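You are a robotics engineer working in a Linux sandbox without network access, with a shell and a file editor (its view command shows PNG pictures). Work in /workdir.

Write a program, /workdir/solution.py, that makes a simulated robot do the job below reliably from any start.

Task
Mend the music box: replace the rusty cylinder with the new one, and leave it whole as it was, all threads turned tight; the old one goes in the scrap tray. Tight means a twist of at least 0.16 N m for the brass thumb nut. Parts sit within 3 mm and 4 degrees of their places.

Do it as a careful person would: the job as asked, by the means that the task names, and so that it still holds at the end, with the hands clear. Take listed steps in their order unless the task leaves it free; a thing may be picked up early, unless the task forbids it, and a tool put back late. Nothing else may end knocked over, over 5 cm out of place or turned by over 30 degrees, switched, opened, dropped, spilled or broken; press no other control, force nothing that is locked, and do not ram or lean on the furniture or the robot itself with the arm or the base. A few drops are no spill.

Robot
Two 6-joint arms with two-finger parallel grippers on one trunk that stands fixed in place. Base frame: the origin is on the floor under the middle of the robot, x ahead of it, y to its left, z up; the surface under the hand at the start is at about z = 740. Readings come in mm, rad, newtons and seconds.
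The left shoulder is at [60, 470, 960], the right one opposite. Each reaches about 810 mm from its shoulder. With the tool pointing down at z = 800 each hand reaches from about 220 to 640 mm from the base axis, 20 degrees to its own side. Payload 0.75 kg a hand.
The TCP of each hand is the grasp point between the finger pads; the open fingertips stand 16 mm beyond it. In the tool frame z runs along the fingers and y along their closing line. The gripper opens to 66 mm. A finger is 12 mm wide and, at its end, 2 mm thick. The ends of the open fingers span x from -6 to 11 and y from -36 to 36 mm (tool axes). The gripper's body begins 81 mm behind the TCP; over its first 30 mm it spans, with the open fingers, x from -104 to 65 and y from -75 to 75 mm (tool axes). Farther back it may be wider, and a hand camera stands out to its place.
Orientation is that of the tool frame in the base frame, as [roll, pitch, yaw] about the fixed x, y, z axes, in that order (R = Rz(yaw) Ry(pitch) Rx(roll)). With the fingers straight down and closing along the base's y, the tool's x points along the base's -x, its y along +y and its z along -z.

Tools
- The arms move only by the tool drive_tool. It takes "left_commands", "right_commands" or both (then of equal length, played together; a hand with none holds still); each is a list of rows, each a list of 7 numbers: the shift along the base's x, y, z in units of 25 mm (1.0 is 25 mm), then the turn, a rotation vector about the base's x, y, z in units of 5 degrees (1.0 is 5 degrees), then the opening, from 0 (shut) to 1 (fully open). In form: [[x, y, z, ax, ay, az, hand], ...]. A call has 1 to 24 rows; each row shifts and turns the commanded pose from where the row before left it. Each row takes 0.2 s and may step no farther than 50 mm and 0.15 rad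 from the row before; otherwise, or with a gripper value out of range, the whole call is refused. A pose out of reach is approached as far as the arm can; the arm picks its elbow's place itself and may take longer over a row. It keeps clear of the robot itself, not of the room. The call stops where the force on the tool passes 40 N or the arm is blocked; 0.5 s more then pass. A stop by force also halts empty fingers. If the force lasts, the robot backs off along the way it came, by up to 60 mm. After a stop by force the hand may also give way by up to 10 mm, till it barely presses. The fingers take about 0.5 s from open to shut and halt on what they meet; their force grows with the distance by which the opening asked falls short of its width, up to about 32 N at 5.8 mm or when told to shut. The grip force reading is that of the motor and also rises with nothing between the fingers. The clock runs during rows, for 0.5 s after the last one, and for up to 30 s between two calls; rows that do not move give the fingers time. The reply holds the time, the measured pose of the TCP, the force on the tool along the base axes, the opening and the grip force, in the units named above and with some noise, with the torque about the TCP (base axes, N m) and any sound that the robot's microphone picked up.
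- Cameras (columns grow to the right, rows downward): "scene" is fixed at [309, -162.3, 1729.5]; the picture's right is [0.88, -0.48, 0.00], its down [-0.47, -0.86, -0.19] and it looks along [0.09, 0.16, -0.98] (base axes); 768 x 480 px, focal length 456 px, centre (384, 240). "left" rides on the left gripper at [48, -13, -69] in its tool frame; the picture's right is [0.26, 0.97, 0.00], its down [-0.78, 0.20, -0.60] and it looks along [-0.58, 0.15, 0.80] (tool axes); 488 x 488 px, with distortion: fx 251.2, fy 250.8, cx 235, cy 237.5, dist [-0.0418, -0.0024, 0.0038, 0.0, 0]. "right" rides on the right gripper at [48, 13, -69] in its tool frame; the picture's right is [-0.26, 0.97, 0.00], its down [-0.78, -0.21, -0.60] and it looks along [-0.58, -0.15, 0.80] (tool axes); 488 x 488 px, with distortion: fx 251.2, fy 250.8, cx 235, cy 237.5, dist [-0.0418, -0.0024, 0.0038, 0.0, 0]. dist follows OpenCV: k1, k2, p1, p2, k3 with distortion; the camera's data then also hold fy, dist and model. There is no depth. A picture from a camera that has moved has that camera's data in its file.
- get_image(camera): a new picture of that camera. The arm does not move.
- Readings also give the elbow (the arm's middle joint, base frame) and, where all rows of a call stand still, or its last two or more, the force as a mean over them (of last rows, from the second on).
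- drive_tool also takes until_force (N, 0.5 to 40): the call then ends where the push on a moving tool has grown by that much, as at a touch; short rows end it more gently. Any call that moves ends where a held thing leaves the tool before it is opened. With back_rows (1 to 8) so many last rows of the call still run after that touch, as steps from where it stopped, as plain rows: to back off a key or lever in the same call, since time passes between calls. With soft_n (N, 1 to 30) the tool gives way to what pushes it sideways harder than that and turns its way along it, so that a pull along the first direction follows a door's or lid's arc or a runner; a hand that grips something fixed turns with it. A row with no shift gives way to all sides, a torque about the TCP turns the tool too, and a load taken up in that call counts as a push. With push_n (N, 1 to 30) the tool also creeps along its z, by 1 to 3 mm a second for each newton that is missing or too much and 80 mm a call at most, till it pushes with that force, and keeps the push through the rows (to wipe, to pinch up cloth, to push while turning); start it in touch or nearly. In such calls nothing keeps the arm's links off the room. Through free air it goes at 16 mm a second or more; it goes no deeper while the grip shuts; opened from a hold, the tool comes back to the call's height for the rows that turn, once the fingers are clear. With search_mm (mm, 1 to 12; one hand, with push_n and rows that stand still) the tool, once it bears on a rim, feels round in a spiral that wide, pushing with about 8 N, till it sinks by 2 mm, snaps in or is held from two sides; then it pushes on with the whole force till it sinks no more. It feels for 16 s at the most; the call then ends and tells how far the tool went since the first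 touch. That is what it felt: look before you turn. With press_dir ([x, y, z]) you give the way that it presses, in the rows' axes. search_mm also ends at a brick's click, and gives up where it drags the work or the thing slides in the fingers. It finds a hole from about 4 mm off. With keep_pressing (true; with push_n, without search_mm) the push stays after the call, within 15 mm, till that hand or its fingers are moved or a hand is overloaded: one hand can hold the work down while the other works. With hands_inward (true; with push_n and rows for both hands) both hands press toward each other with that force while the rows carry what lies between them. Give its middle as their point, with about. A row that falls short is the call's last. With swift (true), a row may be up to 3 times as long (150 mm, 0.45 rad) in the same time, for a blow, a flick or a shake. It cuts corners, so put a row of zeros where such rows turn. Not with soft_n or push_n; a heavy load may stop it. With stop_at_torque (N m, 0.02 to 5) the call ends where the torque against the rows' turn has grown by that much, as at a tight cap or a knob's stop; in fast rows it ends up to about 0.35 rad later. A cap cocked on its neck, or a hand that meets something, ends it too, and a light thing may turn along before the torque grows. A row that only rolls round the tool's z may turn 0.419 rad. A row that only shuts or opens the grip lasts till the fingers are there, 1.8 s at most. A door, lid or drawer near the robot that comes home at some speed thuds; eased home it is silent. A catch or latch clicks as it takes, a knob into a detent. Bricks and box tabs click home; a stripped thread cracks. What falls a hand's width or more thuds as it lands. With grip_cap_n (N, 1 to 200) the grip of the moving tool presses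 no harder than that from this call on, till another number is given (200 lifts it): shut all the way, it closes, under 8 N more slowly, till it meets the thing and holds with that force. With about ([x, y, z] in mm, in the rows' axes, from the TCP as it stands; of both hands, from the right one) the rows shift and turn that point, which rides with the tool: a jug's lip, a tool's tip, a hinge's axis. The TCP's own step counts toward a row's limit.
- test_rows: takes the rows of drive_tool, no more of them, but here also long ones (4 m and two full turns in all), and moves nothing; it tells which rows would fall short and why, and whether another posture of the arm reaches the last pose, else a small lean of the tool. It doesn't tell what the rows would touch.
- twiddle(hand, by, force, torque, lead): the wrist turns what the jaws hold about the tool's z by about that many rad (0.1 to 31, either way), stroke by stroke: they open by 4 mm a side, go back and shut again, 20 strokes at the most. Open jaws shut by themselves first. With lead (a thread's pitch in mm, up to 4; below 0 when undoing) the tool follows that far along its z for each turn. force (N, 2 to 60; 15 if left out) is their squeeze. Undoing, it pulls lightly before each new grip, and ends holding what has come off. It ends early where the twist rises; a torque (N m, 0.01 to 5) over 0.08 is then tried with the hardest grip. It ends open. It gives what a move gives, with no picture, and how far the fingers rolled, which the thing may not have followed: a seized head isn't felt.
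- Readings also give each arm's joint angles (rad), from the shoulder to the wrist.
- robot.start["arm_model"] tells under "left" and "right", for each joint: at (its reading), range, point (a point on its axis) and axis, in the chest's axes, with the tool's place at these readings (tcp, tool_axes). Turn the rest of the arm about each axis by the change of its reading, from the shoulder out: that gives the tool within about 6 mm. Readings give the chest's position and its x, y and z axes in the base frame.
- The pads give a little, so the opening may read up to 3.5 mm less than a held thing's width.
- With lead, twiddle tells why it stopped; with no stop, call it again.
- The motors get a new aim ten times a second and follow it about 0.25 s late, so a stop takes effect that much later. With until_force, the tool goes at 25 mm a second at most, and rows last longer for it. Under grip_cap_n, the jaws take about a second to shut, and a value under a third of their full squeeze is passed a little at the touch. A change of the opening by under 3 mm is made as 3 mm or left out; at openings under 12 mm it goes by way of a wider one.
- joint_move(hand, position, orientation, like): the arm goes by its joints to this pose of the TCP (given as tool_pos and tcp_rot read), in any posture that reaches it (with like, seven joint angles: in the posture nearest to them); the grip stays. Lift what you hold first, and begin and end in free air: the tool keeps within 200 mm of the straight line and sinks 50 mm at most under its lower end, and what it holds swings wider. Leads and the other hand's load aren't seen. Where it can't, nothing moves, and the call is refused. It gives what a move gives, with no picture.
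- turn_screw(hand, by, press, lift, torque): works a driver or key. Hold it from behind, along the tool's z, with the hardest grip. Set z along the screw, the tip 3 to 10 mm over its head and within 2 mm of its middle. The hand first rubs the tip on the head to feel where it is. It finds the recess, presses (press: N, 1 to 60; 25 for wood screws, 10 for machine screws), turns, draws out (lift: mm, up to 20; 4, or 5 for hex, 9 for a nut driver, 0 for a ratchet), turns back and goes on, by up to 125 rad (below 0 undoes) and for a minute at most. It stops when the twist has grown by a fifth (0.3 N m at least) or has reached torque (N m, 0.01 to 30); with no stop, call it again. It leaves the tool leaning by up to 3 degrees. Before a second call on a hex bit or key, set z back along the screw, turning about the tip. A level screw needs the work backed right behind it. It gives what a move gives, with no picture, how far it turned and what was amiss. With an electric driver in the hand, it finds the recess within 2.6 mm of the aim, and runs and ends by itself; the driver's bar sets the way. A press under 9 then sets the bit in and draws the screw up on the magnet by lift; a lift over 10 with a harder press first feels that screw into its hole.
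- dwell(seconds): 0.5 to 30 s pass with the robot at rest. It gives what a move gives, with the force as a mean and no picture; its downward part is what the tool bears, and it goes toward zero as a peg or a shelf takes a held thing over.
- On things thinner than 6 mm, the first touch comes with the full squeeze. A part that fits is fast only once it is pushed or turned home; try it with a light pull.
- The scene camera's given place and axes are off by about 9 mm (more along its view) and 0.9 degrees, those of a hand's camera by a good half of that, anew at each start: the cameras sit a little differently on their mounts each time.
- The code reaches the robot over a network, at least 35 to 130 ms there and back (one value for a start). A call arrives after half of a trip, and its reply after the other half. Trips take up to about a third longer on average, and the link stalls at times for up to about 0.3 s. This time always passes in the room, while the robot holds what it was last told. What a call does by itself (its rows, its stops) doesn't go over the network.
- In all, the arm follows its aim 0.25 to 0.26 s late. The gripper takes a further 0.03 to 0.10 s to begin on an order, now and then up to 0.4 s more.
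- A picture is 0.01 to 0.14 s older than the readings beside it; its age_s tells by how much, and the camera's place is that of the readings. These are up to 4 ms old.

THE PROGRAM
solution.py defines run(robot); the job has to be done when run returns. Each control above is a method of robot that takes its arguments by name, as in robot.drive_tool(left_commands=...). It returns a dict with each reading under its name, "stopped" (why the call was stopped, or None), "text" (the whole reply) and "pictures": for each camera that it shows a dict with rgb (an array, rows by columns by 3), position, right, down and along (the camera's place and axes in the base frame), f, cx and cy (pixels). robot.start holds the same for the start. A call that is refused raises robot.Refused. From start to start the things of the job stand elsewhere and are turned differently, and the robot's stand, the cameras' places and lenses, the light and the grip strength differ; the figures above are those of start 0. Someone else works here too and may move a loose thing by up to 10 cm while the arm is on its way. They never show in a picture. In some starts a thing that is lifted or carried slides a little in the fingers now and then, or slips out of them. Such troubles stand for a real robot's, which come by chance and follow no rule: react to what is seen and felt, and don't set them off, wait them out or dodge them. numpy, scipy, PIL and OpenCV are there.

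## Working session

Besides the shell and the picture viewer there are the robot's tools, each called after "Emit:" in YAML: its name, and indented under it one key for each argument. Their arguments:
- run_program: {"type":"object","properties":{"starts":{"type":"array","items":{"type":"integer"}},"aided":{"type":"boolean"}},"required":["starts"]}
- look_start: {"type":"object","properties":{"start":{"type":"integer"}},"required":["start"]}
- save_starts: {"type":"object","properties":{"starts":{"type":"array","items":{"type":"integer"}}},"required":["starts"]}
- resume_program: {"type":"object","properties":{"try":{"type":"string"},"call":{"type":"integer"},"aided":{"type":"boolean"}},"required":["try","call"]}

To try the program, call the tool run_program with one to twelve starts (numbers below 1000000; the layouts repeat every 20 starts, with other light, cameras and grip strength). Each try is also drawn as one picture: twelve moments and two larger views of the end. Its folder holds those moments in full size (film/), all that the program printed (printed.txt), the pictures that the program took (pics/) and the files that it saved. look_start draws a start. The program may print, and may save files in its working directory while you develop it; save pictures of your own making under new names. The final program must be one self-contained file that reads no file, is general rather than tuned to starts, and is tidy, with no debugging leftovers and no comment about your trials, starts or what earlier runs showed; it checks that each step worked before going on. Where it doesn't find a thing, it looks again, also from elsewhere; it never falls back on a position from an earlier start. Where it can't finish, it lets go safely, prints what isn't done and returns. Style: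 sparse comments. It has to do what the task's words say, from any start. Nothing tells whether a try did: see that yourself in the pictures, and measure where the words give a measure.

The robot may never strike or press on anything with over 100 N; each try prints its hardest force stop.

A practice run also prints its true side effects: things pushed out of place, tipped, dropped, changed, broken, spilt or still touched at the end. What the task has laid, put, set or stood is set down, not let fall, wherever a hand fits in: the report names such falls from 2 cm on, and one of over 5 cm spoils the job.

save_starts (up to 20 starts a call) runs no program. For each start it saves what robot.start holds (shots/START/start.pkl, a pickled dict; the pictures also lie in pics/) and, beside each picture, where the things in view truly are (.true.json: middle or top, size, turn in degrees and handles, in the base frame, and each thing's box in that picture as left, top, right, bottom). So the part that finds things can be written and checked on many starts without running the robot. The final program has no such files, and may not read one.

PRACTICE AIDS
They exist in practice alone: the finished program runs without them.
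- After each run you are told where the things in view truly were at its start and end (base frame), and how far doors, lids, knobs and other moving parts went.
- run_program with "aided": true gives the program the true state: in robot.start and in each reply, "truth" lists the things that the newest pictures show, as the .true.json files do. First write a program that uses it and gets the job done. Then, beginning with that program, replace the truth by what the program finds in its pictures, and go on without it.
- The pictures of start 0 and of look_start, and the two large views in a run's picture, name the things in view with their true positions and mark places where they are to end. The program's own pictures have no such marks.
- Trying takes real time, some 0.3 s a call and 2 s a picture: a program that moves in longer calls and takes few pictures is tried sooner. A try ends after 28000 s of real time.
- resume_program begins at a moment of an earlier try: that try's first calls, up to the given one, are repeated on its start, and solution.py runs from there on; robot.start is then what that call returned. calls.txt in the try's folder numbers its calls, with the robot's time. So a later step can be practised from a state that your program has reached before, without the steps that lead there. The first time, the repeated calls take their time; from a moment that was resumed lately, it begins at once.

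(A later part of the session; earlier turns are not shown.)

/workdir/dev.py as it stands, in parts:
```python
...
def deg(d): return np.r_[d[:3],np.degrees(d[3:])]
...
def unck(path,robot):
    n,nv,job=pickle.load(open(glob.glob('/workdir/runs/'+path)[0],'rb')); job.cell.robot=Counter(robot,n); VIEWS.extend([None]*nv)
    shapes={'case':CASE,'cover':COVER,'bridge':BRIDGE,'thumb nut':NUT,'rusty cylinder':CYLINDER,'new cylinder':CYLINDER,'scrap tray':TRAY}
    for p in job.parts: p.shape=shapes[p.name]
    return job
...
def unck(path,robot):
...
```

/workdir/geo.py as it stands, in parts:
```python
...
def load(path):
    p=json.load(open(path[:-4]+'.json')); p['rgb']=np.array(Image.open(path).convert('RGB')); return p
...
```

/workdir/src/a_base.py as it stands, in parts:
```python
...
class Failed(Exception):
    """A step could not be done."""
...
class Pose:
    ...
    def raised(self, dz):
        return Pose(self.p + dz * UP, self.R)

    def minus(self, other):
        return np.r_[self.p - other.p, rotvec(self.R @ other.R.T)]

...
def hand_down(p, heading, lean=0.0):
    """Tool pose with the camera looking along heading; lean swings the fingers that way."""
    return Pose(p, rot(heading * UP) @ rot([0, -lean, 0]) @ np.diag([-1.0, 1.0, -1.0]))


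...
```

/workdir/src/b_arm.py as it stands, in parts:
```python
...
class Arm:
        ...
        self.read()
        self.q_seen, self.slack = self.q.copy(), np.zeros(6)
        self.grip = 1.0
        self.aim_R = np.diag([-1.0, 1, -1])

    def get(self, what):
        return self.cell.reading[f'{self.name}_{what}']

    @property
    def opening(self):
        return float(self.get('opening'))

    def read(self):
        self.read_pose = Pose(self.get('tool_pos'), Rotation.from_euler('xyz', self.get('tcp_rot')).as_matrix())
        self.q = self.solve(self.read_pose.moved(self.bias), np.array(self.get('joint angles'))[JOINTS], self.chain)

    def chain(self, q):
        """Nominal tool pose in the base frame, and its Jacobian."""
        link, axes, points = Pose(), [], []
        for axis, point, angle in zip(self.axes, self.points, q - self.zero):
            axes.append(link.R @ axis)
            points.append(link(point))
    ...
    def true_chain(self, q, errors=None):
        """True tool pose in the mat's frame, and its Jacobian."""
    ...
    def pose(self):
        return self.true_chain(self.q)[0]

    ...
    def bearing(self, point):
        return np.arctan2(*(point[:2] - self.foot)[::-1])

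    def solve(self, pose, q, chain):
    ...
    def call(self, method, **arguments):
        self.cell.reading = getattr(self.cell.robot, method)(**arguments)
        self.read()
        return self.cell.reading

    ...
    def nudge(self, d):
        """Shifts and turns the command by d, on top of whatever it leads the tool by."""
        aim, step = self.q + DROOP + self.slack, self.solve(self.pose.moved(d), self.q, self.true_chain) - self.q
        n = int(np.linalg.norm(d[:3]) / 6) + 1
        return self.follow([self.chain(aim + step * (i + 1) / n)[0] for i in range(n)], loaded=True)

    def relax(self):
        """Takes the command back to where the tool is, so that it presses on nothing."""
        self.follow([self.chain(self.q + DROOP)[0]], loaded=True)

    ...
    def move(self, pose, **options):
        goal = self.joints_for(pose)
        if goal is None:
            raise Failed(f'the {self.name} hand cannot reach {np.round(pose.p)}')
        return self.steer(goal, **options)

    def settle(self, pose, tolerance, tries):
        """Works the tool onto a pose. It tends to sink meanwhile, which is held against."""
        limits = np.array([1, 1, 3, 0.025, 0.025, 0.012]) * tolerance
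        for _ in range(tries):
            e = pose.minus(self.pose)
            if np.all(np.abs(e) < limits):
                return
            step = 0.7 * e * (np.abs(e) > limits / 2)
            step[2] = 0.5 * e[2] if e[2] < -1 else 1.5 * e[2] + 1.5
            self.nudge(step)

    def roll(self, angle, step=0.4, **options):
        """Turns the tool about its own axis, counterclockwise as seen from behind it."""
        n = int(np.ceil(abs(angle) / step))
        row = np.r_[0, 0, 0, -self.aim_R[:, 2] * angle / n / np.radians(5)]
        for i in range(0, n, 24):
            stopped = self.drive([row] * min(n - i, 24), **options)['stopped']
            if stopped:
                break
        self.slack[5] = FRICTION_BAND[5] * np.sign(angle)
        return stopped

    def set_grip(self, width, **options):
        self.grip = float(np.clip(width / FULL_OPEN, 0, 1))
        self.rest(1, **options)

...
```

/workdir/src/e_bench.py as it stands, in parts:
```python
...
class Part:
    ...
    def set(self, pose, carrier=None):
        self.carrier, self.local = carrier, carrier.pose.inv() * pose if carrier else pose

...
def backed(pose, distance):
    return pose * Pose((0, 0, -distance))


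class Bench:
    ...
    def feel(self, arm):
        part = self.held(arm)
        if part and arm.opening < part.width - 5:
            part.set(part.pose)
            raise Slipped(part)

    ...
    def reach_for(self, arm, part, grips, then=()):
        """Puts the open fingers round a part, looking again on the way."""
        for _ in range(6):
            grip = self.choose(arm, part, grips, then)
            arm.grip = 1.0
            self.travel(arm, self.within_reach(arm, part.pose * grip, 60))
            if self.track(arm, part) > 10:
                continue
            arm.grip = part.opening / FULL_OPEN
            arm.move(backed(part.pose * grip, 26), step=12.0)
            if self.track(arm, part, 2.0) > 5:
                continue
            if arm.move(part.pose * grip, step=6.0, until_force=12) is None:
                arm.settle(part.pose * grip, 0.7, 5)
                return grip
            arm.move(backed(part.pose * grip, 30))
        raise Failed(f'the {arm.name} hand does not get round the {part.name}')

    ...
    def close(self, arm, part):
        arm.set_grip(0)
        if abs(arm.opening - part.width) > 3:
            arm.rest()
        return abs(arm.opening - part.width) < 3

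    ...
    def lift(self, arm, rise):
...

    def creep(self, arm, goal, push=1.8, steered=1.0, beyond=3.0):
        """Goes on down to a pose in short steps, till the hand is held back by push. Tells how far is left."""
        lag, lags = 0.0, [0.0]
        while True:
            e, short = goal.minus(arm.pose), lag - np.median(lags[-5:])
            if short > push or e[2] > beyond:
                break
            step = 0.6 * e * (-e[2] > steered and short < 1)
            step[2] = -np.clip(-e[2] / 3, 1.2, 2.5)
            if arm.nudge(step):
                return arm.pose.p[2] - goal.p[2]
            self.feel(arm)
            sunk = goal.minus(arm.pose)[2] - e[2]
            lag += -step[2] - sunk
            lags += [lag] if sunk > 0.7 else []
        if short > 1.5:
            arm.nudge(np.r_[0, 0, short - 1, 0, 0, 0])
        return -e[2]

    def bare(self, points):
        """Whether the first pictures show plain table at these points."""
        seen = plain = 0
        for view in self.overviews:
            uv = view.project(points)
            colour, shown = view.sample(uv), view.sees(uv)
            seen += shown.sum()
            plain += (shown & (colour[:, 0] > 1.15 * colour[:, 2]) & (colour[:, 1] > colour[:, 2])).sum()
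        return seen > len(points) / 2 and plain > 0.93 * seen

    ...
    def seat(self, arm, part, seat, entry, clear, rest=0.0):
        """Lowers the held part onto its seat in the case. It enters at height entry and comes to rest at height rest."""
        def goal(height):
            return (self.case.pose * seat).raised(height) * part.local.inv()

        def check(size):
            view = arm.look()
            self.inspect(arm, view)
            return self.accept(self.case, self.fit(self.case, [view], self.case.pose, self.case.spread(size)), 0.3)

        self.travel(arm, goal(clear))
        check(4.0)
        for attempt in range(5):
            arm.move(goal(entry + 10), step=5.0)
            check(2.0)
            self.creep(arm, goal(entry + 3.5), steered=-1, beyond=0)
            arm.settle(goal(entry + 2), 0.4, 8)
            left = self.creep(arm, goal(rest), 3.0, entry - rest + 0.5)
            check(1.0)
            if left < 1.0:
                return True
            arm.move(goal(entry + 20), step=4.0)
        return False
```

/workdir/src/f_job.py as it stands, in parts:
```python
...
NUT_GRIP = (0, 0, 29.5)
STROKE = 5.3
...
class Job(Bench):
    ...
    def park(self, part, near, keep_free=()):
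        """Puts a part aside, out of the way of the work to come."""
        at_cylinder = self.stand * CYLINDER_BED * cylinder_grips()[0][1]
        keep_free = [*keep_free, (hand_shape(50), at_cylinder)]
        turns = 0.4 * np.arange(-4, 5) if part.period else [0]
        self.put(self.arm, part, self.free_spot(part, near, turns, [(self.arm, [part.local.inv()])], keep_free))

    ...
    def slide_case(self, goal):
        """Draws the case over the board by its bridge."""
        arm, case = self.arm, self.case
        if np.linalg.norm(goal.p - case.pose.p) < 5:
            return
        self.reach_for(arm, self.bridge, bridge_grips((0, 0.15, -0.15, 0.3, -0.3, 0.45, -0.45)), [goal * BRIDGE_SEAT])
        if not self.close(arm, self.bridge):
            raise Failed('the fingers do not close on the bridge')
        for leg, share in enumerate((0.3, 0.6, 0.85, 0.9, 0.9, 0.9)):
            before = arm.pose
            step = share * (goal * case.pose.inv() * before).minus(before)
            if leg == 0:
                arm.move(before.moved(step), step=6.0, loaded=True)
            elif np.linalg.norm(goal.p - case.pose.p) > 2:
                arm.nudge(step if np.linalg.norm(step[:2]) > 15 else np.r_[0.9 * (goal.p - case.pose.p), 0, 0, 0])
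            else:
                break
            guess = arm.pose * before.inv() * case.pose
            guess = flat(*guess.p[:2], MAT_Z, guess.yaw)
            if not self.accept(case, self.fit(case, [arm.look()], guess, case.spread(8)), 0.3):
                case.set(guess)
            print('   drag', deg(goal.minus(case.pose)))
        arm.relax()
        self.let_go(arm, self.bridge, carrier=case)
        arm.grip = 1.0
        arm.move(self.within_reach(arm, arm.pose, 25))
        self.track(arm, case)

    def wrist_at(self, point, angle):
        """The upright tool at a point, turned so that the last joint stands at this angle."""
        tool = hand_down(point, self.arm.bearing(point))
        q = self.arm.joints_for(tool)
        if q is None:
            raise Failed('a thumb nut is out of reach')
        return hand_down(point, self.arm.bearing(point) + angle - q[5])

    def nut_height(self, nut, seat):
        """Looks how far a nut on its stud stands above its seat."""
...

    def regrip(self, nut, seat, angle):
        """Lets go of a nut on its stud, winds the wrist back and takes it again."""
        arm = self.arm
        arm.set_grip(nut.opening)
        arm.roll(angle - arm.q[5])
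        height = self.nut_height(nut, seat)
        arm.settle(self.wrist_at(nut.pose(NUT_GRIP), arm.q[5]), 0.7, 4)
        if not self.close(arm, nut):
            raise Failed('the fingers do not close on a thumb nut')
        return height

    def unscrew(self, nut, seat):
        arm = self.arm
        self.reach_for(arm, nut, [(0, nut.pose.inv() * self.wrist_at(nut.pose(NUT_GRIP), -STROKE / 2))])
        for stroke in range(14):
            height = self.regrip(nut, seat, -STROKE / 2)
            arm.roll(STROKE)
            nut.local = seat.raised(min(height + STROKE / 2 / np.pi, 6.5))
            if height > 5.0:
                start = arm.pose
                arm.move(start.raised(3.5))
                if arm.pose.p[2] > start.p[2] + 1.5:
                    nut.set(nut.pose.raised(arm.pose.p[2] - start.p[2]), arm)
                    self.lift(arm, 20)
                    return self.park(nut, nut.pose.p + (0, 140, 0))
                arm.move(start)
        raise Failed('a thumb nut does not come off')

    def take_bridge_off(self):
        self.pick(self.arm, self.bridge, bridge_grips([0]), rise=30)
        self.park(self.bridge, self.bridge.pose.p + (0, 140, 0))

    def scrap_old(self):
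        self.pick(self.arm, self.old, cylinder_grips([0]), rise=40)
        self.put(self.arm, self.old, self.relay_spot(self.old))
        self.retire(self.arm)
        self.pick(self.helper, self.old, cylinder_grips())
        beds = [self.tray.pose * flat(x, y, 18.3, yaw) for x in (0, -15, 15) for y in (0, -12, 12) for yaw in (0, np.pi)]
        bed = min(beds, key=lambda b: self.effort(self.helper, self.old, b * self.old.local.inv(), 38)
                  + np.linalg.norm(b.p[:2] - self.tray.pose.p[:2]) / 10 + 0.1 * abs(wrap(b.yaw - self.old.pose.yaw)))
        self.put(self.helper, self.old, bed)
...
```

```bash
cd /workdir; sed -n 1,190p runs/018*/printed.txt | grep -v "look v\|fit v.*case" | cut -c1-110
```

```text
 > reach_for l bridge  
 > travel l [ 39.6 143.6 906.5]
  c53 t72 l n15 p   38.3  142.3  904.0 tilt 0.4 q5 -1.71 op 66.1 F  -5.6   4.4  -0.7 Tz -0.02 
  c55 t74 l n5 p   38.8  146.2  871.4 tilt 0.3 q5 -1.71 op 30.1 F   1.2  -0.7  -0.2 Tz  0.00 
  c57 t76 l n7 p   38.0  141.8  847.5 tilt 0.1 q5 -1.71 op 30.1 F  -0.1   0.6   1.8 Tz -0.01 
  c58 t77 l n1 p   37.7  141.5  845.1 tilt 0.2 q5 -1.71 op 30.1 F   1.2  -1.0   1.6 Tz -0.04 
  c59 t78 l n1 p   38.8  143.0  844.9 tilt 0.2 q5 -1.71 op 30.1 F   0.6  -0.4   1.0 Tz -0.04 
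 < settle None [ 0.42  0.24  1.56  0.1  -0.14  0.01]
  c60 t79 l n1 p   39.0  142.8  844.9 tilt 0.2 q5 -1.71 op 11.5 F   5.3  -4.8   0.5 Tz  0.00 
  c61 t82 l n9 p   18.5  166.2  845.2 tilt 1.6 q5 -1.73 op 11.5 F  10.9 -13.0  -3.7 Tz  0.07 
   drag [-49.11  87.02   0.     0.     0.    -0.11]
  c63 t84 l n10 p  -13.9  213.4  844.9 tilt 1.5 q5 -1.79 op 11.5 F   8.4 -12.1  -3.4 Tz -0.05 
   drag [-16.54  39.36   0.     0.     0.     0.85]
  c65 t86 l n7 p  -30.6  248.1  844.8 tilt 1.3 q5 -1.81 op 11.5 F   7.5 -11.1  -4.3 Tz  0.15 
   drag [ 0.13  4.99  0.    0.    0.   -2.  ]
  c67 t88 l n1 p  -31.0  248.7  845.3 tilt 1.6 q5 -1.81 op 11.5 F   7.8 -12.3  -5.8 Tz  0.14 
   drag [ 0.71  4.75  0.    0.    0.   -1.64]
  c69 t88 l n1 p  -32.8  250.2  844.9 tilt 1.6 q5 -1.83 op 11.5 F   7.8 -13.5  -5.4 Tz  0.14 
   drag [ 2.63  2.72  0.    0.    0.   -0.89]
  c71 t90 l n1 p  -32.9  250.5  845.0 tilt 1.7 q5 -1.83 op 11.5 F   5.4 -13.6  -6.3 Tz  0.21 
   drag [ 2.71  2.55  0.    0.    0.   -0.88]
  c73 t90 l n1 p  -33.1  250.3  845.1 tilt 1.9 q5 -1.83 op 11.5 F   2.9  -1.6  -8.9 Tz  0.03 
 > let_go l bridge
  c74 t92 l n1 p  -33.1  250.1  845.1 tilt 1.9 q5 -1.83 op 30.4 F   0.7  -0.8   0.0 Tz -0.04 
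  c75 t93 l n5 p  -31.5  251.1  881.3 tilt 2.2 q5 -1.82 op 30.4 F  -0.4   0.1  -2.7 Tz  0.05 
  c76 t94 l n2 p  -30.8  252.0  905.4 tilt 2.3 q5 -1.82 op 65.5 F  -1.0  -0.6  -2.2 Tz -0.02 
== checkpoint slid call 77 t 94.0
 > reach_for l thumb nut 
 > travel l [ 21.4 312.2 912.5]
  c78 t97 l n8 p   22.1  312.2  914.3 tilt 0.3 q5 -2.65 op 65.5 F  -3.3   1.3  -0.7 Tz  0.03 
  c80 t98 l n5 p   21.6  312.6  877.4 tilt 0.3 q5 -2.65 op 35.5 F   2.1  -0.5   1.4 Tz  0.00 
  c82 t101 l n7 p   19.3  312.0  853.3 tilt 0.2 q5 -2.65 op 35.5 F   0.7   0.1   1.2 Tz -0.02 
  c83 t101 l n1 p   18.5  312.4  851.5 tilt 0.4 q5 -2.65 op 35.5 F  -0.4  -0.4   1.6 Tz  0.01 
  c84 t102 l n1 p   18.5  312.4  851.6 tilt 0.6 q5 -2.65 op 35.5 F  -3.3   1.2  -0.1 Tz -0.02 
  c85 t103 l n1 p   19.0  312.9  851.7 tilt 0.5 q5 -2.65 op 35.5 F  -1.8   0.7   0.1 Tz -0.02 
  c86 t104 l n1 p   21.5  312.5  854.9 tilt 0.4 q5 -2.65 op 35.5 F  -3.4   0.2  -0.3 Tz  0.01 
  c87 t105 l n1 p   21.7  312.8  855.0 tilt 0.4 q5 -2.65 op 35.5 F  -1.4   0.5   1.4 Tz  0.02 
 < settle None [-0.28 -0.66 -2.46 -0.32 -0.25 -0.06]
  c88 t105 l n1 p   21.8  312.8  855.1 tilt 0.4 q5 -2.65 op 35.5 F  -1.3  -0.3   0.1 Tz  0.04 
  c89 t106 l n1 p   21.9  312.8  855.1 tilt 0.4 q5 -2.65 op 35.5 F  -0.5   0.1  -0.1 Tz -0.01 
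   fit v19 thumb nu s0.5 share 0.61 n 179 d   0.6   0.3   0.7 |   0.0   0.0   0.0
  c91 t107 l n1 p   22.0  312.5  855.0 tilt 0.4 q5 -2.64 op 35.5 F  -2.3  -0.4   0.8 Tz  0.00 
  c92 t108 l n1 p   22.9  312.3  854.8 tilt 0.3 q5 -2.64 op 35.5 F  -0.6   0.5   0.3 Tz  0.02 
  c93 t109 l n1 p   23.9  311.7  854.6 tilt 0.2 q5 -2.64 op 35.5 F   2.1  -0.7   1.3 Tz  0.00 
  c94 t110 l n1 p   22.9  312.2  853.3 tilt 0.2 q5 -2.64 op 35.5 F   1.8  -0.7   0.1 Tz  0.01 
 < settle None [-1.57 -0.08 -0.1  -0.18  0.13 -0.03]
  c95 t110 l n1 p   22.7  312.3  853.2 tilt 0.2 q5 -2.64 op 24.7 F   1.6  -0.7   2.6 Tz  0.05 
  c96 t114 l n14 p   22.2  311.2  853.7 tilt 0.6 q5  2.65 op 24.5 F   1.8  -0.4   0.4 Tz -0.01 
  c97 t115 l n1 p   22.1  311.2  853.7 tilt 0.6 q5  2.66 op 35.5 F   0.0  -0.2   0.8 Tz  0.03 
  c98 t118 l n14 p   20.6  311.2  853.6 tilt 0.1 q5 -2.64 op 35.5 F  -1.5   1.1   0.8 Tz  0.00 
   fit v20 thumb nu s0.5 share 0.60 n 178 d  -0.1  -0.6   0.1 |   0.0   0.0   0.0
  c100 t119 l n1 p   20.1  312.4  854.3 tilt 0.5 q5 -2.65 op 35.5 F  -3.3   0.6  -0.6 Tz  0.06 
  c101 t120 l n1 p   20.5  312.8  854.4 tilt 0.5 q5 -2.65 op 35.5 F  -1.8   0.8   0.1 Tz  0.01 
  c102 t121 l n1 p   22.9  314.1  857.4 tilt 0.4 q5 -2.65 op 35.5 F  -4.9   1.4   0.8 Tz  0.00 
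  c103 t122 l n1 p   23.2  314.0  857.7 tilt 0.4 q5 -2.64 op 35.5 F  -0.9   0.6  -0.1 Tz -0.02 
 < settle None [-1.16 -0.89 -3.57 -0.37 -0.18  0.04]
  c104 t123 l n1 p   23.2  313.1  857.8 tilt 0.4 q5 -2.64 op 24.5 F  -0.5   1.3   2.1 Tz -0.06 
  c105 t126 l n14 p   22.5  311.7  857.9 tilt 0.2 q5  2.66 op 24.5 F  -3.1   0.7   3.2 Tz -0.01 
  c106 t127 l n1 p   22.5  311.5  857.2 tilt 0.3 q5  2.67 op 36.4 F  -2.0   2.0  -0.2 Tz  0.01 
  c107 t130 l n14 p   22.6  314.3  856.6 tilt 0.5 q5 -2.64 op 36.4 F  -3.0   1.9   0.3 Tz  0.01 
   fit v21 thumb nu s0.5 share 0.63 n 179 d   0.8   0.4  -0.0 |   0.0   0.0   0.0
  c109 t132 l n1 p   21.9  313.2  856.5 tilt 0.6 q5 -2.65 op 36.4 F  -1.5   0.3   1.5 Tz -0.03 
  c110 t132 l n1 p   21.5  312.1  856.3 tilt 0.6 q5 -2.64 op 36.4 F   0.2   0.3   1.2 Tz  0.01 
 < settle None [-0.64  0.55 -1.28 -0.47 -0.32  0.2 ]
  c111 t133 l n1 p   22.1  312.8  856.3 tilt 0.6 q5 -2.64 op 24.5 F   0.1   0.8   6.2 Tz -0.05 
  c112 t137 l n14 p   22.1  312.6  856.7 tilt 0.4 q5  2.64 op 24.5 F  -2.7   1.0   8.6 Tz -0.03 
  c113 t138 l n1 p   23.0  311.6  856.4 tilt 0.5 q5  2.65 op 36.4 F   1.6   0.5   0.8 Tz -0.02 
  c114 t141 l n14 p   21.4  311.6  854.7 tilt 0.2 q5 -2.65 op 36.4 F   0.1  -0.8   1.2 Tz -0.03 
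   fit v22 thumb nu s0.5 share 0.61 n 178 d   0.8   0.4  -0.1 |   0.0   0.0   0.0
  c116 t142 l n1 p   21.2  311.7  854.8 tilt 0.3 q5 -2.65 op 36.4 F  -0.4   0.0  -0.3 Tz  0.04 
  c117 t143 l n1 p   19.4  313.3  854.8 tilt 0.8 q5 -2.65 op 36.4 F   0.2  -0.4  -1.4 Tz  0.00 
  c118 t144 l n1 p   19.4  314.1  855.2 tilt 1.1 q5 -2.64 op 36.4 F  -0.5   1.5  -1.2 Tz  0.03 
  c119 t144 l n1 p   20.1  313.5  855.7 tilt 0.8 q5 -2.64 op 36.4 F   0.7  -0.4  -1.0 Tz -0.02 
 < settle None [ 0.92 -0.99  0.02 -0.57 -0.55 -0.03]
  c120 t146 l n1 p   20.1  312.4  856.2 tilt 0.7 q5 -2.64 op 24.7 F  -2.1   0.7  -3.0 Tz  0.02 
  c121 t149 l n14 p   20.8  313.5  857.0 tilt 0.4 q5  2.65 op 24.5 F  -1.4   1.2   0.5 Tz  0.01 
  c122 t150 l n1 p   20.9  313.0  857.2 tilt 0.4 q5  2.65 op 35.5 F   1.6  -0.3  -1.2 Tz  0.00 
  c123 t153 l n14 p   21.3  312.7  858.8 tilt 0.4 q5 -2.64 op 35.5 F  -0.3  -0.1   0.0 Tz  0.01 
   fit v23 thumb nu s0.5 share 0.60 n 178 d   0.7   0.3  -0.1 |   0.0   0.0   0.0
  c125 t154 l n1 p   22.4  311.6  859.1 tilt 0.3 q5 -2.65 op 35.5 F   1.1  -0.9  -0.4 Tz -0.01 
  c126 t155 l n1 p   23.5  311.3  859.1 tilt 0.6 q5 -2.64 op 35.5 F   3.8  -1.2   0.5 Tz -0.01 
  c127 t156 l n1 p   22.6  311.6  858.0 tilt 0.4 q5 -2.64 op 35.5 F   1.7  -1.9  -0.4 Tz -0.02 
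  c128 t157 l n1 p   20.8  312.3  856.6 tilt 0.2 q5 -2.64 op 35.5 F   3.7  -1.4  -0.5 Tz -0.04 
 < settle None [ 0.11  0.55 -0.12 -0.07  0.17  0.1 ]
  c129 t158 l n1 p   20.7  312.8  856.6 tilt 0.1 q5 -2.64 op 24.7 F   3.6  -1.5   0.2 Tz  0.00 
  c130 t161 l n14 p   20.9  313.4  857.5 tilt 0.6 q5  2.65 op 24.5 F   5.8  -3.1   0.2 Tz -0.05 
  c131 t162 l n1 p   19.6  314.1  856.5 tilt 0.3 q5  2.65 op 35.5 F   4.0  -1.2  -1.2 Tz -0.03 
  c132 t166 l n14 p   17.0  314.8  856.8 tilt 0.4 q5 -2.64 op 35.5 F  -2.1  -0.1  -1.1 Tz  0.00 
   fit v24 thumb nu s0.5 share 0.62 n 178 d   0.5   0.3  -0.3 |   0.0   0.0   0.0
  c134 t166 l n1 p   20.5  313.4  861.4 tilt 0.1 q5 -2.64 op 35.5 F  -2.9   1.0  -0.3 Tz -0.01 
  c135 t167 l n1 p   20.7  313.3  861.6 tilt 0.1 q5 -2.64 op 35.5 F  -2.4   0.3   0.8 Tz -0.02 
  c136 t168 l n1 p   21.7  312.7  861.6 tilt 0.4 q5 -2.64 op 35.5 F  -1.4   0.4   0.7 Tz -0.03 
  c137 t169 l n1 p   23.3  312.3  861.3 tilt 0.9 q5 -2.64 op 35.5 F   1.5  -1.1   1.7 Tz -0.02 
 < settle None [-2.55  0.44 -4.26  0.44  0.77 -0.11]
  c138 t170 l n1 p   23.3  313.3  860.5 tilt 0.8 q5 -2.64 op 24.5 F  -0.1  -0.2   8.4 Tz  0.02 
  c139 t173 l n14 p   22.6  311.6  860.5 tilt 1.1 q5  2.65 op 24.5 F  -1.2   0.8   3.3 Tz -0.04 
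  c140 t174 l n1 p   22.1  311.5  858.7 tilt 0.8 q5  2.66 op 36.4 F  -1.8  -0.1  -0.5 Tz -0.01 
  c141 t178 l n14 p   21.6  311.7  857.5 tilt 0.6 q5 -2.64 op 36.4 F  -1.8   0.5   1.8 Tz  0.04 
   fit v25 thumb nu s0.5 share 0.60 n 179 d   0.7   0.4   0.2 |   0.0   0.0   0.0
  c143 t179 l n1 p   21.6  311.8  857.5 tilt 0.5 q5 -2.64 op 36.4 F   1.5  -0.7   0.2 Tz  0.00 
  c144 t179 l n1 p   20.1  312.4  857.8 tilt 0.1 q5 -2.64 op 36.4 F  -0.2   0.4  -1.1 Tz  0.02 
  c145 t180 l n1 p   19.7  312.7  857.8 tilt 0.1 q5 -2.64 op 36.4 F  -0.2   0.3  -0.8 Tz  0.07 
  c146 t181 l n1 p   19.0  312.9  858.5 tilt 0.4 q5 -2.64 op 36.4 F  -1.8   1.2  -1.1 Tz  0.00 
 < settle None [ 1.99 -0.38 -0.47 -0.17 -0.4   0.29]
  c147 t182 l n1 p   19.0  312.5  858.9 tilt 0.4 q5 -2.64 op 24.7 F  -2.5  -0.2  -1.1 Tz  0.02 
  c148 t185 l n14 p   19.4  315.9  859.9 tilt 0.9 q5  2.65 op 24.7 F  -5.7   2.6   2.2 Tz -0.01 
  c149 t186 l n1 p   20.4  313.9  862.0 tilt 0.8 q5  2.65 op 24.7 F  -7.6   1.3 -14.4 Tz  0.07 
 > lift l 
  c150 t188 l n8 p   18.7  312.8  866.8 tilt 2.0 q5  2.66 op 24.7 F  -1.5  -1.4 -17.7 Tz  0.07 
  c151 t189 l n2 p   17.4  313.1  869.5 tilt 2.7 q5  2.65 op 24.8 F  -1.5  -3.6 -20.8 Tz  0.02 
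 > put l thumb nut [ 94. 392. 746.]
 > travel l [ 93.4 393.3 796.5]
  c152 t191 l n1 p   17.1  313.3  873.8 tilt 3.4 q5  2.65 op 25.0 F   0.6  -4.5 -22.1 Tz  0.01 
  c153 t193 l n8 p   73.5  365.9  912.7 tilt 2.4 q5  2.51 op 0.0 F   1.3  -0.2  -0.2 Tz -0.01 stopped in row 5
Traceback (most recent call last):
  File "solution.py", line 6, in run
    j.unscrew(j.nuts[0],NUT_SEATS[0]); ck('nut0',j)
    ~~~~~~~~~^^^^^^^^^^^^^^^^^^^^^^^^
  File "/workdir/src/f_job.py", line 146, in unscrew
    return self.park(nut, nut.pose.p + (0, 140, 0))
           ~~~~~~~~~^^^^^^^^^^^^^^^^^^^^^^^^^^^^^^^
  File "/workdir/src/f_job.py", line 71, in park
    self.put(self.arm, part, self.free_spot(part, near, turns, [(self.arm, [part.local.inv()])], keep_free))
    ~~~~~~~~^^^^^^^^^^^^^^^^^^^^^^^^^^^^^^^^^^^^^^^^^^^^^^^^^^^^^^^^^^^^^^^^^^^^^^^^^^^^^^^^^^^^^^^^^^^^^^^^
  File "/workdir/dev.py", line 65, in g
    r=f(self,*a,**k)
  File "/workdir/src/e_bench.py", line 318, in put
    self.travel(arm, spot.raised(20) * part.local.inv())
    ~~~~~~~~~~~^^^^^^^^^^^^^^^^^^^^^^^^^^^^^^^^^^^^^^^^^
  File "/workdir/dev.py", line 65, in g
    r=f(self,*a,**k)
  File "/workdir/src/e_bench.py", line 176, in travel
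    self.feel(arm)
    ~~~~~~~~~^^^^^
  File "/workdir/src/e_bench.py", line 133, in feel
    raise Slipped(part)
dev.Slipped: <dev.Part object at 0x7fafb14e8d60>
```

```bash
cd /workdir; cp solution.py flow.py; cat > solution.py <<'EOF'
import sys; sys.path.insert(0,'/workdir')
from dev import *
def run(robot):
    j=unck('018*/ck_slid.pkl',robot); a=j.arm
    Arm.call.__globals__  # quiet
    rng=np.random.default_rng(1); log=[]
    for trial in range(24):
        mode=trial%3
        p=np.array([0,230,885.])+rng.uniform(-50,50,3)*[1,1,0]
        goal=hand_down(p,a.bearing(p)+rng.uniform(-1,1))
        a.move(goal.raised(30)); a.move(goal.raised(14),step=5.)
        es=[goal.minus(a.pose)]
        while es[-1][2]<2.5:
            e=es[-1].copy(); left=-e[2]; e[2]=0; J=a.true_chain(a.q)[1]
            if left<0.6: d=np.zeros(6)
            elif mode==0: d=0.6*e*(np.abs(e)>[.3,.3,0,.009,.009,.003])
            else:
                dq=np.zeros(6); dq[3:]=np.linalg.solve(J[[0,1,5]][:,3:],e[[0,1,5]])
                dq*=np.abs(dq)>np.array([0,0,0,1.5,1.5,3])*1e-3
                d=J@dq*(0.6 if mode==1 else 0.9)
            d[2]=-np.clip(left/3,1.2,2.5)
            a.nudge(d); es.append(goal.minus(a.pose))
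        b=a.bearing(p); R=rot(-b*UP)
        log.append((mode,np.array([np.r_[R@e[:3],R@e[3:]] for e in es])))
    pickle.dump(log,open('log.pkl','wb'))
    print('\n'*60)
EOF
```

```text
(no output)
```

Emit:
resume_program:
  try: "018_start118"
  call: 77
  aided: true

```text
start 118: the program ran to its end; ended at 374 s after 268 calls; force stops 0; side effects: none; picture: runs/019_start118/film.png
truly, at the start (base frame, mm): walnut music box case middle [474.0, 114.0, 788.0], turned -132.0 degrees; new cylinder middle [372.0, -260.0, 767.0], turned -90.0 degrees; steel bridge middle [489.0, 113.0, 830.0], turned -132.0 degrees; glazed cover middle [481.0, 121.0, 832.0], turned -132.0 degrees; brass thumb nut middle [544.0, 175.0, 836.0], turned -132.0 degrees; brass thumb nut middle [435.0, 52.0, 836.0], turned -132.0 degrees; rusty cylinder middle [489.0, 114.0, 815.0], turned -132.0 degrees; scrap tray top [531.0, -241.0, 750.0], turned -118.0 degrees; blue craft board middle [451.0, -20.0, 755.0], turned -90.0 degrees; scrap tray middle [531.0, -241.0, 759.0], turned -118.0 degrees; music box leaflet middle [769.0, 45.0, 873.0], turned -95.0 degrees
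truly, at the end (base frame, mm): walnut music box case middle [401.0, 221.0, 788.0], turned -131.0 degrees; new cylinder middle [372.0, -260.0, 767.0], turned -90.0 degrees; steel bridge middle [417.0, 221.0, 830.0], turned -131.0 degrees; glazed cover middle [470.0, 494.0, 787.0], turned -178.0 degrees; brass thumb nut middle [470.0, 283.0, 836.0], turned -131.0 degrees; brass thumb nut middle [363.0, 159.0, 836.0], turned -131.0 degrees; rusty cylinder middle [417.0, 221.0, 815.0], turned -131.0 degrees; scrap tray top [530.0, -241.0, 750.0], turned -118.0 degrees; blue craft board middle [451.0, -20.0, 755.0], turned -90.0 degrees; music box leaflet middle [769.0, 45.0, 873.0], turned -95.0 degrees; scrap tray middle [530.0, -241.0, 759.0], turned -118.0 degrees
 op 65.5 F   1.5  -1.8   1.3 Tz -0.03 
  c321 t351 l n1 p   34.0  186.4  884.0 tilt 0.1 q5 -0.77 op 65.5 F   2.4  -1.2   1.3 Tz  0.02 
  c322 t351 l n1 p   33.1  187.1  881.1 tilt 0.1 q5 -0.77 op 65.5 F   2.8  -1.9   0.0 Tz  0.00 
  c323 t353 l n5 p   -9.0  210.0  916.0 tilt 0.2 q5 -0.74 op 65.5 F   4.4  -3.9  -0.4 Tz -0.01 
  c324 t355 l n6 p  -14.7  213.0  896.5 tilt 0.2 q5 -0.73 op 65.5 F   1.9  -1.6   0.1 Tz  0.00 
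  c325 t356 l n1 p  -14.0  211.8  896.0 tilt 0.2 q5 -0.73 op 65.5 F   0.0   0.0   1.6 Tz  0.00 
  c326 t356 l n1 p  -12.8  211.1  893.4 tilt 0.7 q5 -0.74 op 65.5 F   1.7  -0.4   1.6 Tz  0.02 
  c327 t357 l n1 p  -12.9  211.7  891.9 tilt 0.8 q5 -0.74 op 65.5 F   1.0  -0.7   0.9 Tz -0.01 
  c328 t358 l n1 p  -12.5  210.5  890.4 tilt 1.0 q5 -0.74 op 65.5 F   0.7  -0.7   1.8 Tz  0.01 
  c329 t359 l n1 p  -12.5  210.7  887.8 tilt 1.0 q5 -0.74 op 65.5 F  -0.1   0.1   0.5 Tz -0.01 
  c330 t360 l n1 p  -13.0  212.1  885.4 tilt 0.7 q5 -0.73 op 65.5 F   0.4  -0.3   0.8 Tz -0.01 
  c331 t360 l n1 p  -13.1  212.2  884.0 tilt 0.6 q5 -0.73 op 65.5 F  -0.3   0.7   0.8 Tz -0.01 
  c332 t361 l n1 p  -13.0  212.1  883.8 tilt 0.6 q5 -0.73 op 65.5 F   0.2  -0.1   1.2 Tz -0.01 
  c333 t362 l n1 p  -12.9  212.1  883.0 tilt 0.7 q5 -0.73 op 65.5 F   0.2   0.4   1.2 Tz  0.02 
  c334 t363 l n1 p  -13.3  212.4  881.0 tilt 0.7 q5 -0.73 op 65.5 F   0.5  -0.8   1.5 Tz -0.02 
  c335 t364 l n6 p  -10.4  179.5  919.7 tilt 0.3 q5 -0.25 op 65.5 F  -2.9   3.7   0.2 Tz  0.02 
  c336 t366 l n7 p   -9.8  181.6  895.2 tilt 0.2 q5 -0.26 op 65.5 F   1.9  -1.7   1.1 Tz -0.02 
  c337 t367 l n1 p  -10.0  181.7  893.9 tilt 0.1 q5 -0.26 op 65.5 F   0.4  -0.5   1.4 Tz -0.03 
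  c338 t368 l n1 p  -10.9  179.6  892.3 tilt 0.6 q5 -0.26 op 65.5 F   1.6  -0.9   1.2 Tz -0.04 
  c339 t369 l n1 p   -9.8  180.0  890.4 tilt 0.5 q5 -0.26 op 65.5 F   0.5  -1.2   1.3 Tz  0.01 
  c340 t370 l n1 p  -10.6  180.5  888.5 tilt 0.5 q5 -0.26 op 65.5 F   1.8  -1.1   2.4 Tz  0.00 
  c341 t370 l n1 p  -10.5  180.4  888.1 tilt 0.4 q5 -0.26 op 65.5 F   0.4  -1.6   1.2 Tz -0.02 
  c342 t371 l n1 p  -10.3  180.4  887.0 tilt 0.4 q5 -0.26 op 65.5 F   0.2  -0.7   1.5 Tz  0.01 
  c343 t372 l n1 p  -11.1  180.9  885.1 tilt 0.3 q5 -0.26 op 65.5 F   0.4  -0.7   1.6 Tz -0.02 
  c344 t373 l n1 p  -11.1  181.3  884.0 tilt 0.3 q5 -0.25 op 65.5 F   1.0  -0.5   0.9 Tz  0.02 
  c345 t374 l n1 p  -11.5  181.1  880.0 tilt 0.4 q5 -0.26 op 65.5 F  -1.1   1.0   0.8 Tz -0.01
```

```bash
cd /workdir; cat > an8.py <<'EOF'
from dev import *
log=pickle.load(open(glob.glob('runs/%s*/log.pkl'%os.sys.argv[1])[0],'rb'))
for m in sorted({l[0] for l in log}):
    print('mode',m); G=[];B=[]
    for mode,E in log:
        if mode!=m: continue
        print('  r',' '.join('%4.1f'%x for x in E[:,0]),'| t',' '.join('%4.1f'%x for x in E[:,1]),'| tilt %.1f yaw %.2f'%(np.degrees(np.hypot(*E[-1,3:5])),np.degrees(E[-1,5])))
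        k=np.argmax(E[:,2]>-0.6); G.append(E[k,:2]); B.append(E[k+1:,:2])
    print('  gate rms',np.sqrt(np.mean(np.square(G),0)),'blind rms',np.sqrt(np.mean(np.vstack(B)**2,0)))
EOF
python3 an8.py 019
```

```text
mode 0
  r -0.4 -0.1 -0.2  0.3  0.4  0.4  1.0  0.7  0.6  0.9  0.8 | t  1.8  2.1  2.3 -0.6 -0.6 -0.4 -0.2 -0.2 -0.3 -0.4 -0.3 | tilt 0.5 yaw -0.11
  r -0.2 -0.6 -0.7  0.2  0.3  0.6  0.2 -0.0 -0.2 -0.3 | t -0.1 -0.3 -0.4 -0.3 -0.2  0.1 -0.0  0.1 -0.1  0.2 | tilt 0.1 yaw 0.28
  r  0.6  0.6  0.8  0.3  0.3 -0.5 -0.9 -0.5 -0.3 -0.8 -0.5 | t  0.6  0.5  0.2  0.1  0.2  0.0  0.2  0.7  0.5  0.5  0.7 | tilt 0.1 yaw 0.33
  r -1.2 -0.7 -0.6 -0.5  1.1  0.6  0.4 -0.0 -0.3  0.0 | t  0.1 -0.3 -0.1  0.2  0.9  0.5  0.7  0.7  0.5  0.5 | tilt 0.4 yaw 0.10
  r -1.1 -1.2 -0.8 -1.1  0.4  0.6  0.7  0.4 -0.1  0.4  0.0 -0.5 | t -0.0 -0.3 -0.4 -0.5 -0.5 -0.4 -0.1 -0.0  0.0  0.0  0.0 -0.1 | tilt 0.2 yaw 0.11
  r  2.4  2.2  2.4  2.1  1.4  1.5  1.2 -0.0 -0.6 -0.5 | t  1.8  1.6  0.0  0.3  0.0  0.1  0.2  0.1  0.2  0.2 | tilt 0.5 yaw -0.34
  r  1.1  0.4  0.7  0.9  0.4  0.1 -0.8 -1.3  0.0  0.0 | t -2.3 -2.4 -1.3 -0.6  0.2  0.3  0.3  0.3  0.5  0.3 | tilt 0.2 yaw 0.32
  r  2.2  2.4  2.3 -2.0 -1.9 -0.8 -0.6  0.5 | t -1.3 -2.0 -1.1 -0.5 -0.5 -0.7 -0.6 -0.6 | tilt 0.1 yaw -0.25
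  gate rms [0.91 0.49] blind rms [0.66 0.37]
mode 1
  r  0.2  1.0  0.8  0.1 -0.4 -0.5 -0.3  0.5  0.8 | t  0.4  0.3  0.4  0.4  0.5  0.4  0.5 -0.8 -0.6 | tilt 0.4 yaw 0.31
  r  1.2  1.4  0.6 -0.2 -0.7  0.2  1.6 -0.2 -0.3 -0.0 -0.4 | t -2.0 -2.1  0.4  0.1 -0.2 -0.2  0.0 -0.0 -0.1 -0.1 -0.1 | tilt 0.9 yaw -0.22
  r -1.3 -1.1 -0.4  1.6  1.3  0.8  0.9 -0.9 -0.7 | t  1.2  1.3  0.6  0.5  0.5  0.4  0.2 -0.6 -0.4 | tilt 0.7 yaw 0.17
  r -1.1 -0.5  0.8  1.2  1.9  0.5  0.1 -0.5 -1.3 -1.9 | t  0.9  1.0  0.7  0.3  0.6 -0.2 -0.2 -0.3 -0.1 -0.2 | tilt 0.6 yaw -0.24
  r  1.3  0.6  0.5  0.3  0.6  0.6  1.3  1.1  0.2  0.1 | t  0.8  1.0  1.3  0.8 -0.1 -0.1 -0.3 -0.3  0.3  0.5 | tilt 0.4 yaw -0.12
  r -0.6  0.8  0.2  0.6  0.3  0.3 -0.5  0.4  1.0  0.6  1.0 | t  2.1  1.8  0.7  0.5  0.4  0.4  0.5 -0.4 -0.6 -0.6 -0.5 | tilt 0.9 yaw 0.10
  r  0.2  0.2 -0.3 -0.5 -0.4  0.1  0.2 -0.1  0.0  0.5  0.3 | t -0.1 -0.3 -0.2 -0.3  0.3  0.3 -0.1 -0.2 -0.1 -0.3 -0.2 | tilt 0.1 yaw -0.17
  r  2.6  1.3 -0.1  0.3 -0.7 -0.6  0.6  0.8  0.6  0.6  1.1 | t  0.2  0.8  0.6  0.2  0.9  0.8 -0.0 -0.1 -0.1 -0.1 -0.1 | tilt 0.7 yaw -0.10
  gate rms [0.5  0.37] blind rms [0.83 0.34]
mode 2
  r  0.5 -0.4  0.8  0.4 -0.4 -0.3  0.3  0.2 -0.1  0.4 | t -0.3 -0.3 -0.4 -0.4 -0.0 -0.2 -0.4  0.0 -0.1 -0.2 | tilt 0.3 yaw 0.04
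  r -0.4 -0.6  0.1 -0.4  1.2  0.8  0.2  0.6 | t -0.5 -1.0 -0.8 -0.7  1.7  1.0  0.3  0.2 | tilt 0.5 yaw 0.15
  r -0.5 -0.6 -0.1  0.0  0.1 -0.6 -0.5  0.8  1.3  1.7 | t  1.2  0.9 -0.1 -0.2  0.5  0.3 -0.7 -0.3 -0.3 -0.3 | tilt 0.6 yaw 0.21
  r  0.6  1.4 -0.2  0.2  0.0 -0.2 -0.3 -0.4  0.5  0.8  1.1 | t -2.3 -1.0 -1.0 -0.5  0.8  0.4  0.1 -0.0 -0.9 -0.9 -0.6 | tilt 0.9 yaw -0.03
  r  0.5 -0.2 -0.1 -0.6 -0.3  0.5  0.2 -0.0  0.1  0.9 | t -0.8 -0.5 -0.4 -0.0 -0.1  0.2 -0.2 -0.4 -0.6 -0.6 | tilt 0.2 yaw -0.07
  r  0.8  0.1  0.2  0.3  0.0  0.5 -0.4 -0.3  0.1 -0.1 | t -0.1  0.3  0.7  0.5  0.4  0.4 -1.2 -0.6 -0.1 -0.1 | tilt 0.1 yaw 0.13
  r  0.2  0.8  0.4  0.5 -0.6 -0.6  0.2  0.3  0.4  0.6  0.9 | t -1.7 -1.6 -0.3 -0.2  1.0  0.9 -0.5 -0.4 -0.4  0.0 -0.1 | tilt 0.8 yaw 0.01
  r  0.3  0.4 -0.3 -0.8  0.1 -0.0 -0.2  0.8  1.0  1.2 | t -1.1 -1.1  1.1  0.1  0.2  0.2  0.1  0.2 -0.1  0.3 | tilt 0.4 yaw -0.20
  gate rms [0.54 0.51] blind rms [0.88 0.4 ]
```

```bash
cd /workdir; python3 - <<'EOF'
p='src/b_arm.py'; s=open(p).read()
a=s.index('    def settle(self'); b=s.index('    def roll(self')
s=s[:a]+s[b:]
s=s.replace('''    def read(self):
''','''    @property
    def force(self):
        return self.cell.base.R @ self.get('force')

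    def read(self):
''')
open(p,'w').write(s)

p='src/e_bench.py'; s=open(p).read()
a=s.index('    def creep(self'); b=s.index('    def bare(self')
s=s[:a]+'''    def creep(self, arm, goal, way=-UP, push=1.8, steered=1.0, beyond=3.0):
        """Goes on to a pose in short steps, till the hand trails by push more than in free air. Tells how far is left."""
        lag, lags = 0.0, [0.0]
        while True:
            e, short = goal.minus(arm.pose), lag - np.median(lags[-5:])
            left = e[:3] @ way
            if short > push or left < -beyond:
                break
            e[:3] -= left * way
            step = 0.6 * e * (np.abs(e) > [0.3, 0.3, 0.3, 0.009, 0.009, 0.003]) * (left > steered and short < 1.2)
            stride = np.clip(left / 3, 1.2, 2.5)
            stopped = arm.nudge(step + np.r_[stride * way, 0, 0, 0])
            self.feel(arm)
            gone = left - (goal.p - arm.pose.p) @ way
            if stopped:
                return left - gone
            lag += stride - gone
            lags += [lag] if gone > 0.7 else []
        if short > 1.5:
            arm.nudge(np.r_[(1 - short) * way, 0, 0, 0])
        return left

    def approach(self, arm, goal, distance=9.0):
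        """Brings the open fingers the last way to a pose; tells whether nothing was in their way."""
        return (arm.move(backed(goal, distance), step=4.0) is None
                and self.creep(arm, goal, goal.R[:, 2], 3.0, 0.0, -0.9) < 1.5)

'''+s[b:]
s=s.replace('''            if arm.move(part.pose * grip, step=6.0, until_force=12) is None:
                arm.settle(part.pose * grip, 0.7, 5)
                return grip
''','''            if self.approach(arm, part.pose * grip, 13.0):
                return grip
''')
s=s.replace('''            self.creep(arm, goal(entry + 3.5), steered=-1, beyond=0)
            arm.settle(goal(entry + 2), 0.4, 8)
            left = self.creep(arm, goal(rest), 3.0, entry - rest + 0.5)
''','''            left = self.creep(arm, goal(rest), push=3.0, steered=entry - rest + 0.6)
''')
s=s.replace("arm.move(goal(entry + 10), step=5.0)","arm.move(goal(entry + 13), step=5.0)").replace("arm.move(goal(entry + 20), step=4.0)","arm.move(goal(entry + 22), step=4.0)")
open(p,'w').write(s)

p='src/f_job.py'; s=open(p).read()
a=s.index('    def regrip(self'); b=s.index('    def take_bridge_off(self')
s=s[:a]+'''    def regrip(self, nut, seat, angle):
        """Lets go of a nut on its stud, winds the wrist back and takes it again."""
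        arm = self.arm
        arm.set_grip(nut.opening)
        arm.roll(angle - arm.q[5])
        height = self.nut_height(nut, seat)
        tool = self.wrist_at(nut.pose(NUT_GRIP), angle)
        if np.linalg.norm((tool.p - arm.pose.p) / [1.3, 1.3, 2.0]) > 1:
            arm.move(tool.raised(15), step=8.0)
            self.approach(arm, tool)
        if not self.close(arm, nut):
            raise Failed('the fingers do not close on a thumb nut')
        return height

    def comes_off(self):
        """Tries the held nut with a light pull."""
        arm, start = self.arm, self.arm.pose
        arm.move(start.raised(1.5))
        for _ in range(8):
            if arm.force[2] < -7.5:
                break
            if arm.pose.p[2] > start.p[2] + 4:
                return True
            arm.nudge(np.r_[1.5 * UP, 0, 0, 0])
        arm.relax()
        return False

    def unscrew(self, nut, seat):
        arm = self.arm
        self.reach_for(arm, nut, [(0, nut.pose.inv() * self.wrist_at(nut.pose(NUT_GRIP), -STROKE / 2))])
        for stroke in range(14):
            height = self.regrip(nut, seat, -STROKE / 2)
            arm.roll(STROKE)
            nut.local = seat.raised(min(height + STROKE / 2 / np.pi, 6.5))
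            grip = arm.pose.inv() * nut.pose
            if height > 5.4 and self.comes_off():
                nut.set(arm.pose * grip, arm)
                self.lift(arm, 20)
                return self.park(nut, nut.pose.p + (0, 140, 0))
        raise Failed('a thumb nut does not come off')

'''+s[b:]
s=s.replace("            print('   drag', deg(goal.minus(case.pose)))\n","")
open(p,'w').write(s)
EOF
sed -i "/_wrap(Arm,'settle'/d" dev.py
cp flow.py solution.py; sed -i "s/017\*\/ck_open/018*\/ck_slid/; /slide_case/d" solution.py; cat solution.py
```

```text
import sys; sys.path.insert(0,'/workdir')
from dev import *
def run(robot):
    j=unck('018*/ck_slid.pkl',robot)
    j.unscrew(j.nuts[0],NUT_SEATS[0]); ck('nut0',j)
    j.unscrew(j.nuts[1],NUT_SEATS[1]); ck('nut1',j)
    j.take_bridge_off(); ck('bridge',j)
    j.scrap_old(); ck('scrap',j)
    j.fetch_new(); ck('fetch',j)
    print(j.fit_new()); ck('new',j)
    print(j.fit_bridge()); ck('bridge2',j)
    print('done')
```

Emit:
resume_program:
  try: "018_start118"
  call: 77
  aided: true

```text
start 118: the program ran to its end; ended at 634 s after 445 calls; force stops 0; side effects: none; picture: runs/020_start118/film.png
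truly, at the start (base frame, mm): walnut music box case middle [474.0, 114.0, 788.0], turned -132.0 degrees; new cylinder middle [372.0, -260.0, 767.0], turned -90.0 degrees; steel bridge middle [489.0, 113.0, 830.0], turned -132.0 degrees; glazed cover middle [481.0, 121.0, 832.0], turned -132.0 degrees; brass thumb nut middle [544.0, 175.0, 836.0], turned -132.0 degrees; brass thumb nut middle [435.0, 52.0, 836.0], turned -132.0 degrees; rusty cylinder middle [489.0, 114.0, 815.0], turned -132.0 degrees; scrap tray top [531.0, -241.0, 750.0], turned -118.0 degrees; blue craft board middle [451.0, -20.0, 755.0], turned -90.0 degrees; scrap tray middle [531.0, -241.0, 759.0], turned -118.0 degrees; music box leaflet middle [769.0, 45.0, 873.0], turned -95.0 degrees
truly, at the end (base frame, mm): walnut music box case middle [400.0, 223.0, 788.0], turned -131.0 degrees; new cylinder middle [416.0, 224.0, 815.0], turned -130.0 degrees; steel bridge middle [416.0, 223.0, 830.0], turned -130.0 degrees; glazed cover middle [470.0, 494.0, 787.0], turned -178.0 degrees; brass thumb nut middle [545.0, 362.0, 759.0], turned 121.0 degrees; brass thumb nut middle [339.0, 327.0, 759.0], turned 130.0 degrees; rusty cylinder middle [527.0, -243.0, 765.0], turned -118.0 degrees; scrap tray top [530.0, -241.0, 750.0], turned -118.0 degrees; blue craft board middle [450.0, -20.0, 755.0], turned -90.0 degrees; scrap tray middle [530.0, -241.0, 759.0], turned -118.0 degrees; music box leaflet middle [769.0, 45.0, 873.0], turned -95.0 degrees
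t v72 case     s4.0 share 0.53 n 273 d   0.2  -0.1   0.0 |   0.0   0.0  -0.1
  c502 t618 l n2 p  -34.0  256.3  872.9 tilt 1.4 q5 -1.76 op 11.5 F   0.5  -1.1  -1.1 Tz  0.01 
  look v73 grid 3212 0.98 [ 0.11  0.01 -0.05 -0.05  0.06 -0.01]
   fit v73 bridge   s2.0 share 0.57 n 215 d   0.0   0.0   0.0 |   0.1   0.1   0.0
   fit v73 case     s2.0 share 0.52 n 247 d   0.1  -0.0   0.0 |   0.0   0.0   0.1
 > creep l [-33.2 254.7 847.4]
  c504 t619 l n1 p  -34.0  255.2  869.1 tilt 1.3 q5 -1.77 op 11.5 F   1.4  -0.2  -1.4 Tz -0.01 
  c505 t620 l n1 p  -34.0  254.4  866.1 tilt 1.3 q5 -1.76 op 11.5 F  -0.4  -0.5  -1.0 Tz  0.03 
  c506 t621 l n1 p  -33.5  254.0  863.5 tilt 1.3 q5 -1.76 op 11.5 F   0.3   0.0  -0.7 Tz -0.01 
  c507 t622 l n1 p  -33.1  254.4  861.3 tilt 1.5 q5 -1.75 op 11.5 F   0.7  -1.0  -0.4 Tz  0.02 
  c508 t622 l n1 p  -33.2  254.0  858.5 tilt 1.5 q5 -1.75 op 11.5 F   0.3  -0.2   0.2 Tz -0.01 
  c509 t623 l n1 p  -33.0  254.0  855.8 tilt 1.5 q5 -1.75 op 11.5 F   0.4   0.0   0.2 Tz  0.00 
  c510 t624 l n1 p  -33.3  253.8  852.9 tilt 1.3 q5 -1.75 op 11.5 F   0.0  -0.1  -1.2 Tz  0.03 
  c511 t625 l n1 p  -33.2  253.7  850.6 tilt 1.3 q5 -1.75 op 11.5 F  -0.4   0.4   0.7 Tz -0.02 
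  c512 t626 l n1 p  -33.3  254.2  849.7 tilt 1.3 q5 -1.75 op 11.5 F   0.8  -0.9  -0.6 Tz  0.01 
  c513 t626 l n1 p  -33.2  254.0  849.3 tilt 1.3 q5 -1.75 op 11.5 F   1.0   0.6  -0.8 Tz  0.02 
  c514 t627 l n1 p  -33.2  253.6  848.6 tilt 1.3 q5 -1.75 op 11.5 F  -0.2  -1.3   0.2 Tz  0.05 
  c515 t628 l n1 p  -33.2  253.6  848.2 tilt 1.3 q5 -1.75 op 11.5 F  -0.3  -0.3   1.6 Tz -0.01 
  c516 t629 l n1 p  -33.2  253.8  847.8 tilt 1.5 q5 -1.75 op 11.5 F   1.5  -0.3   3.1 Tz -0.02 
  c517 t630 l n1 p  -33.0  253.9  846.6 tilt 1.6 q5 -1.75 op 11.5 F   1.3  -0.3   1.7 Tz -0.02 
  c518 t630 l n1 p  -33.0  253.9  846.5 tilt 1.6 q5 -1.75 op 11.5 F   0.3   1.7   7.1 Tz -0.05 
  c519 t631 l n1 p  -33.0  254.0  846.5 tilt 1.6 q5 -1.75 op 11.5 F  -1.3   0.3   4.7 Tz  0.00 
 < creep left -0.9
  look v74 grid 2885 0.98 [ 0.23 -0.06  0.1   0.02  0.04  0.  ]
   fit v74 bridge   s2.0 share 0.49 n 208 d   0.1  -0.1   1.3 |  -0.2  -0.3   0.2
   fit v74 case     s1.0 share 0.51 n 233 d  -0.1   0.1   0.0 |   0.0   0.0  -0.1
 > let_go l bridge [-33.6 253.5 818. ] case
  c521 t632 l n1 p  -33.1  253.8  846.5 tilt 1.4 q5 -1.75 op 30.4 F  -1.0   0.0   0.3 Tz -0.04 
  c522 t634 l n5 p  -33.2  252.2  880.4 tilt 1.8 q5 -1.75 op 30.4 F   0.4   0.0  -1.8 Tz  0.03 
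True
== checkpoint bridge2 call 522 t 633.9
done
```

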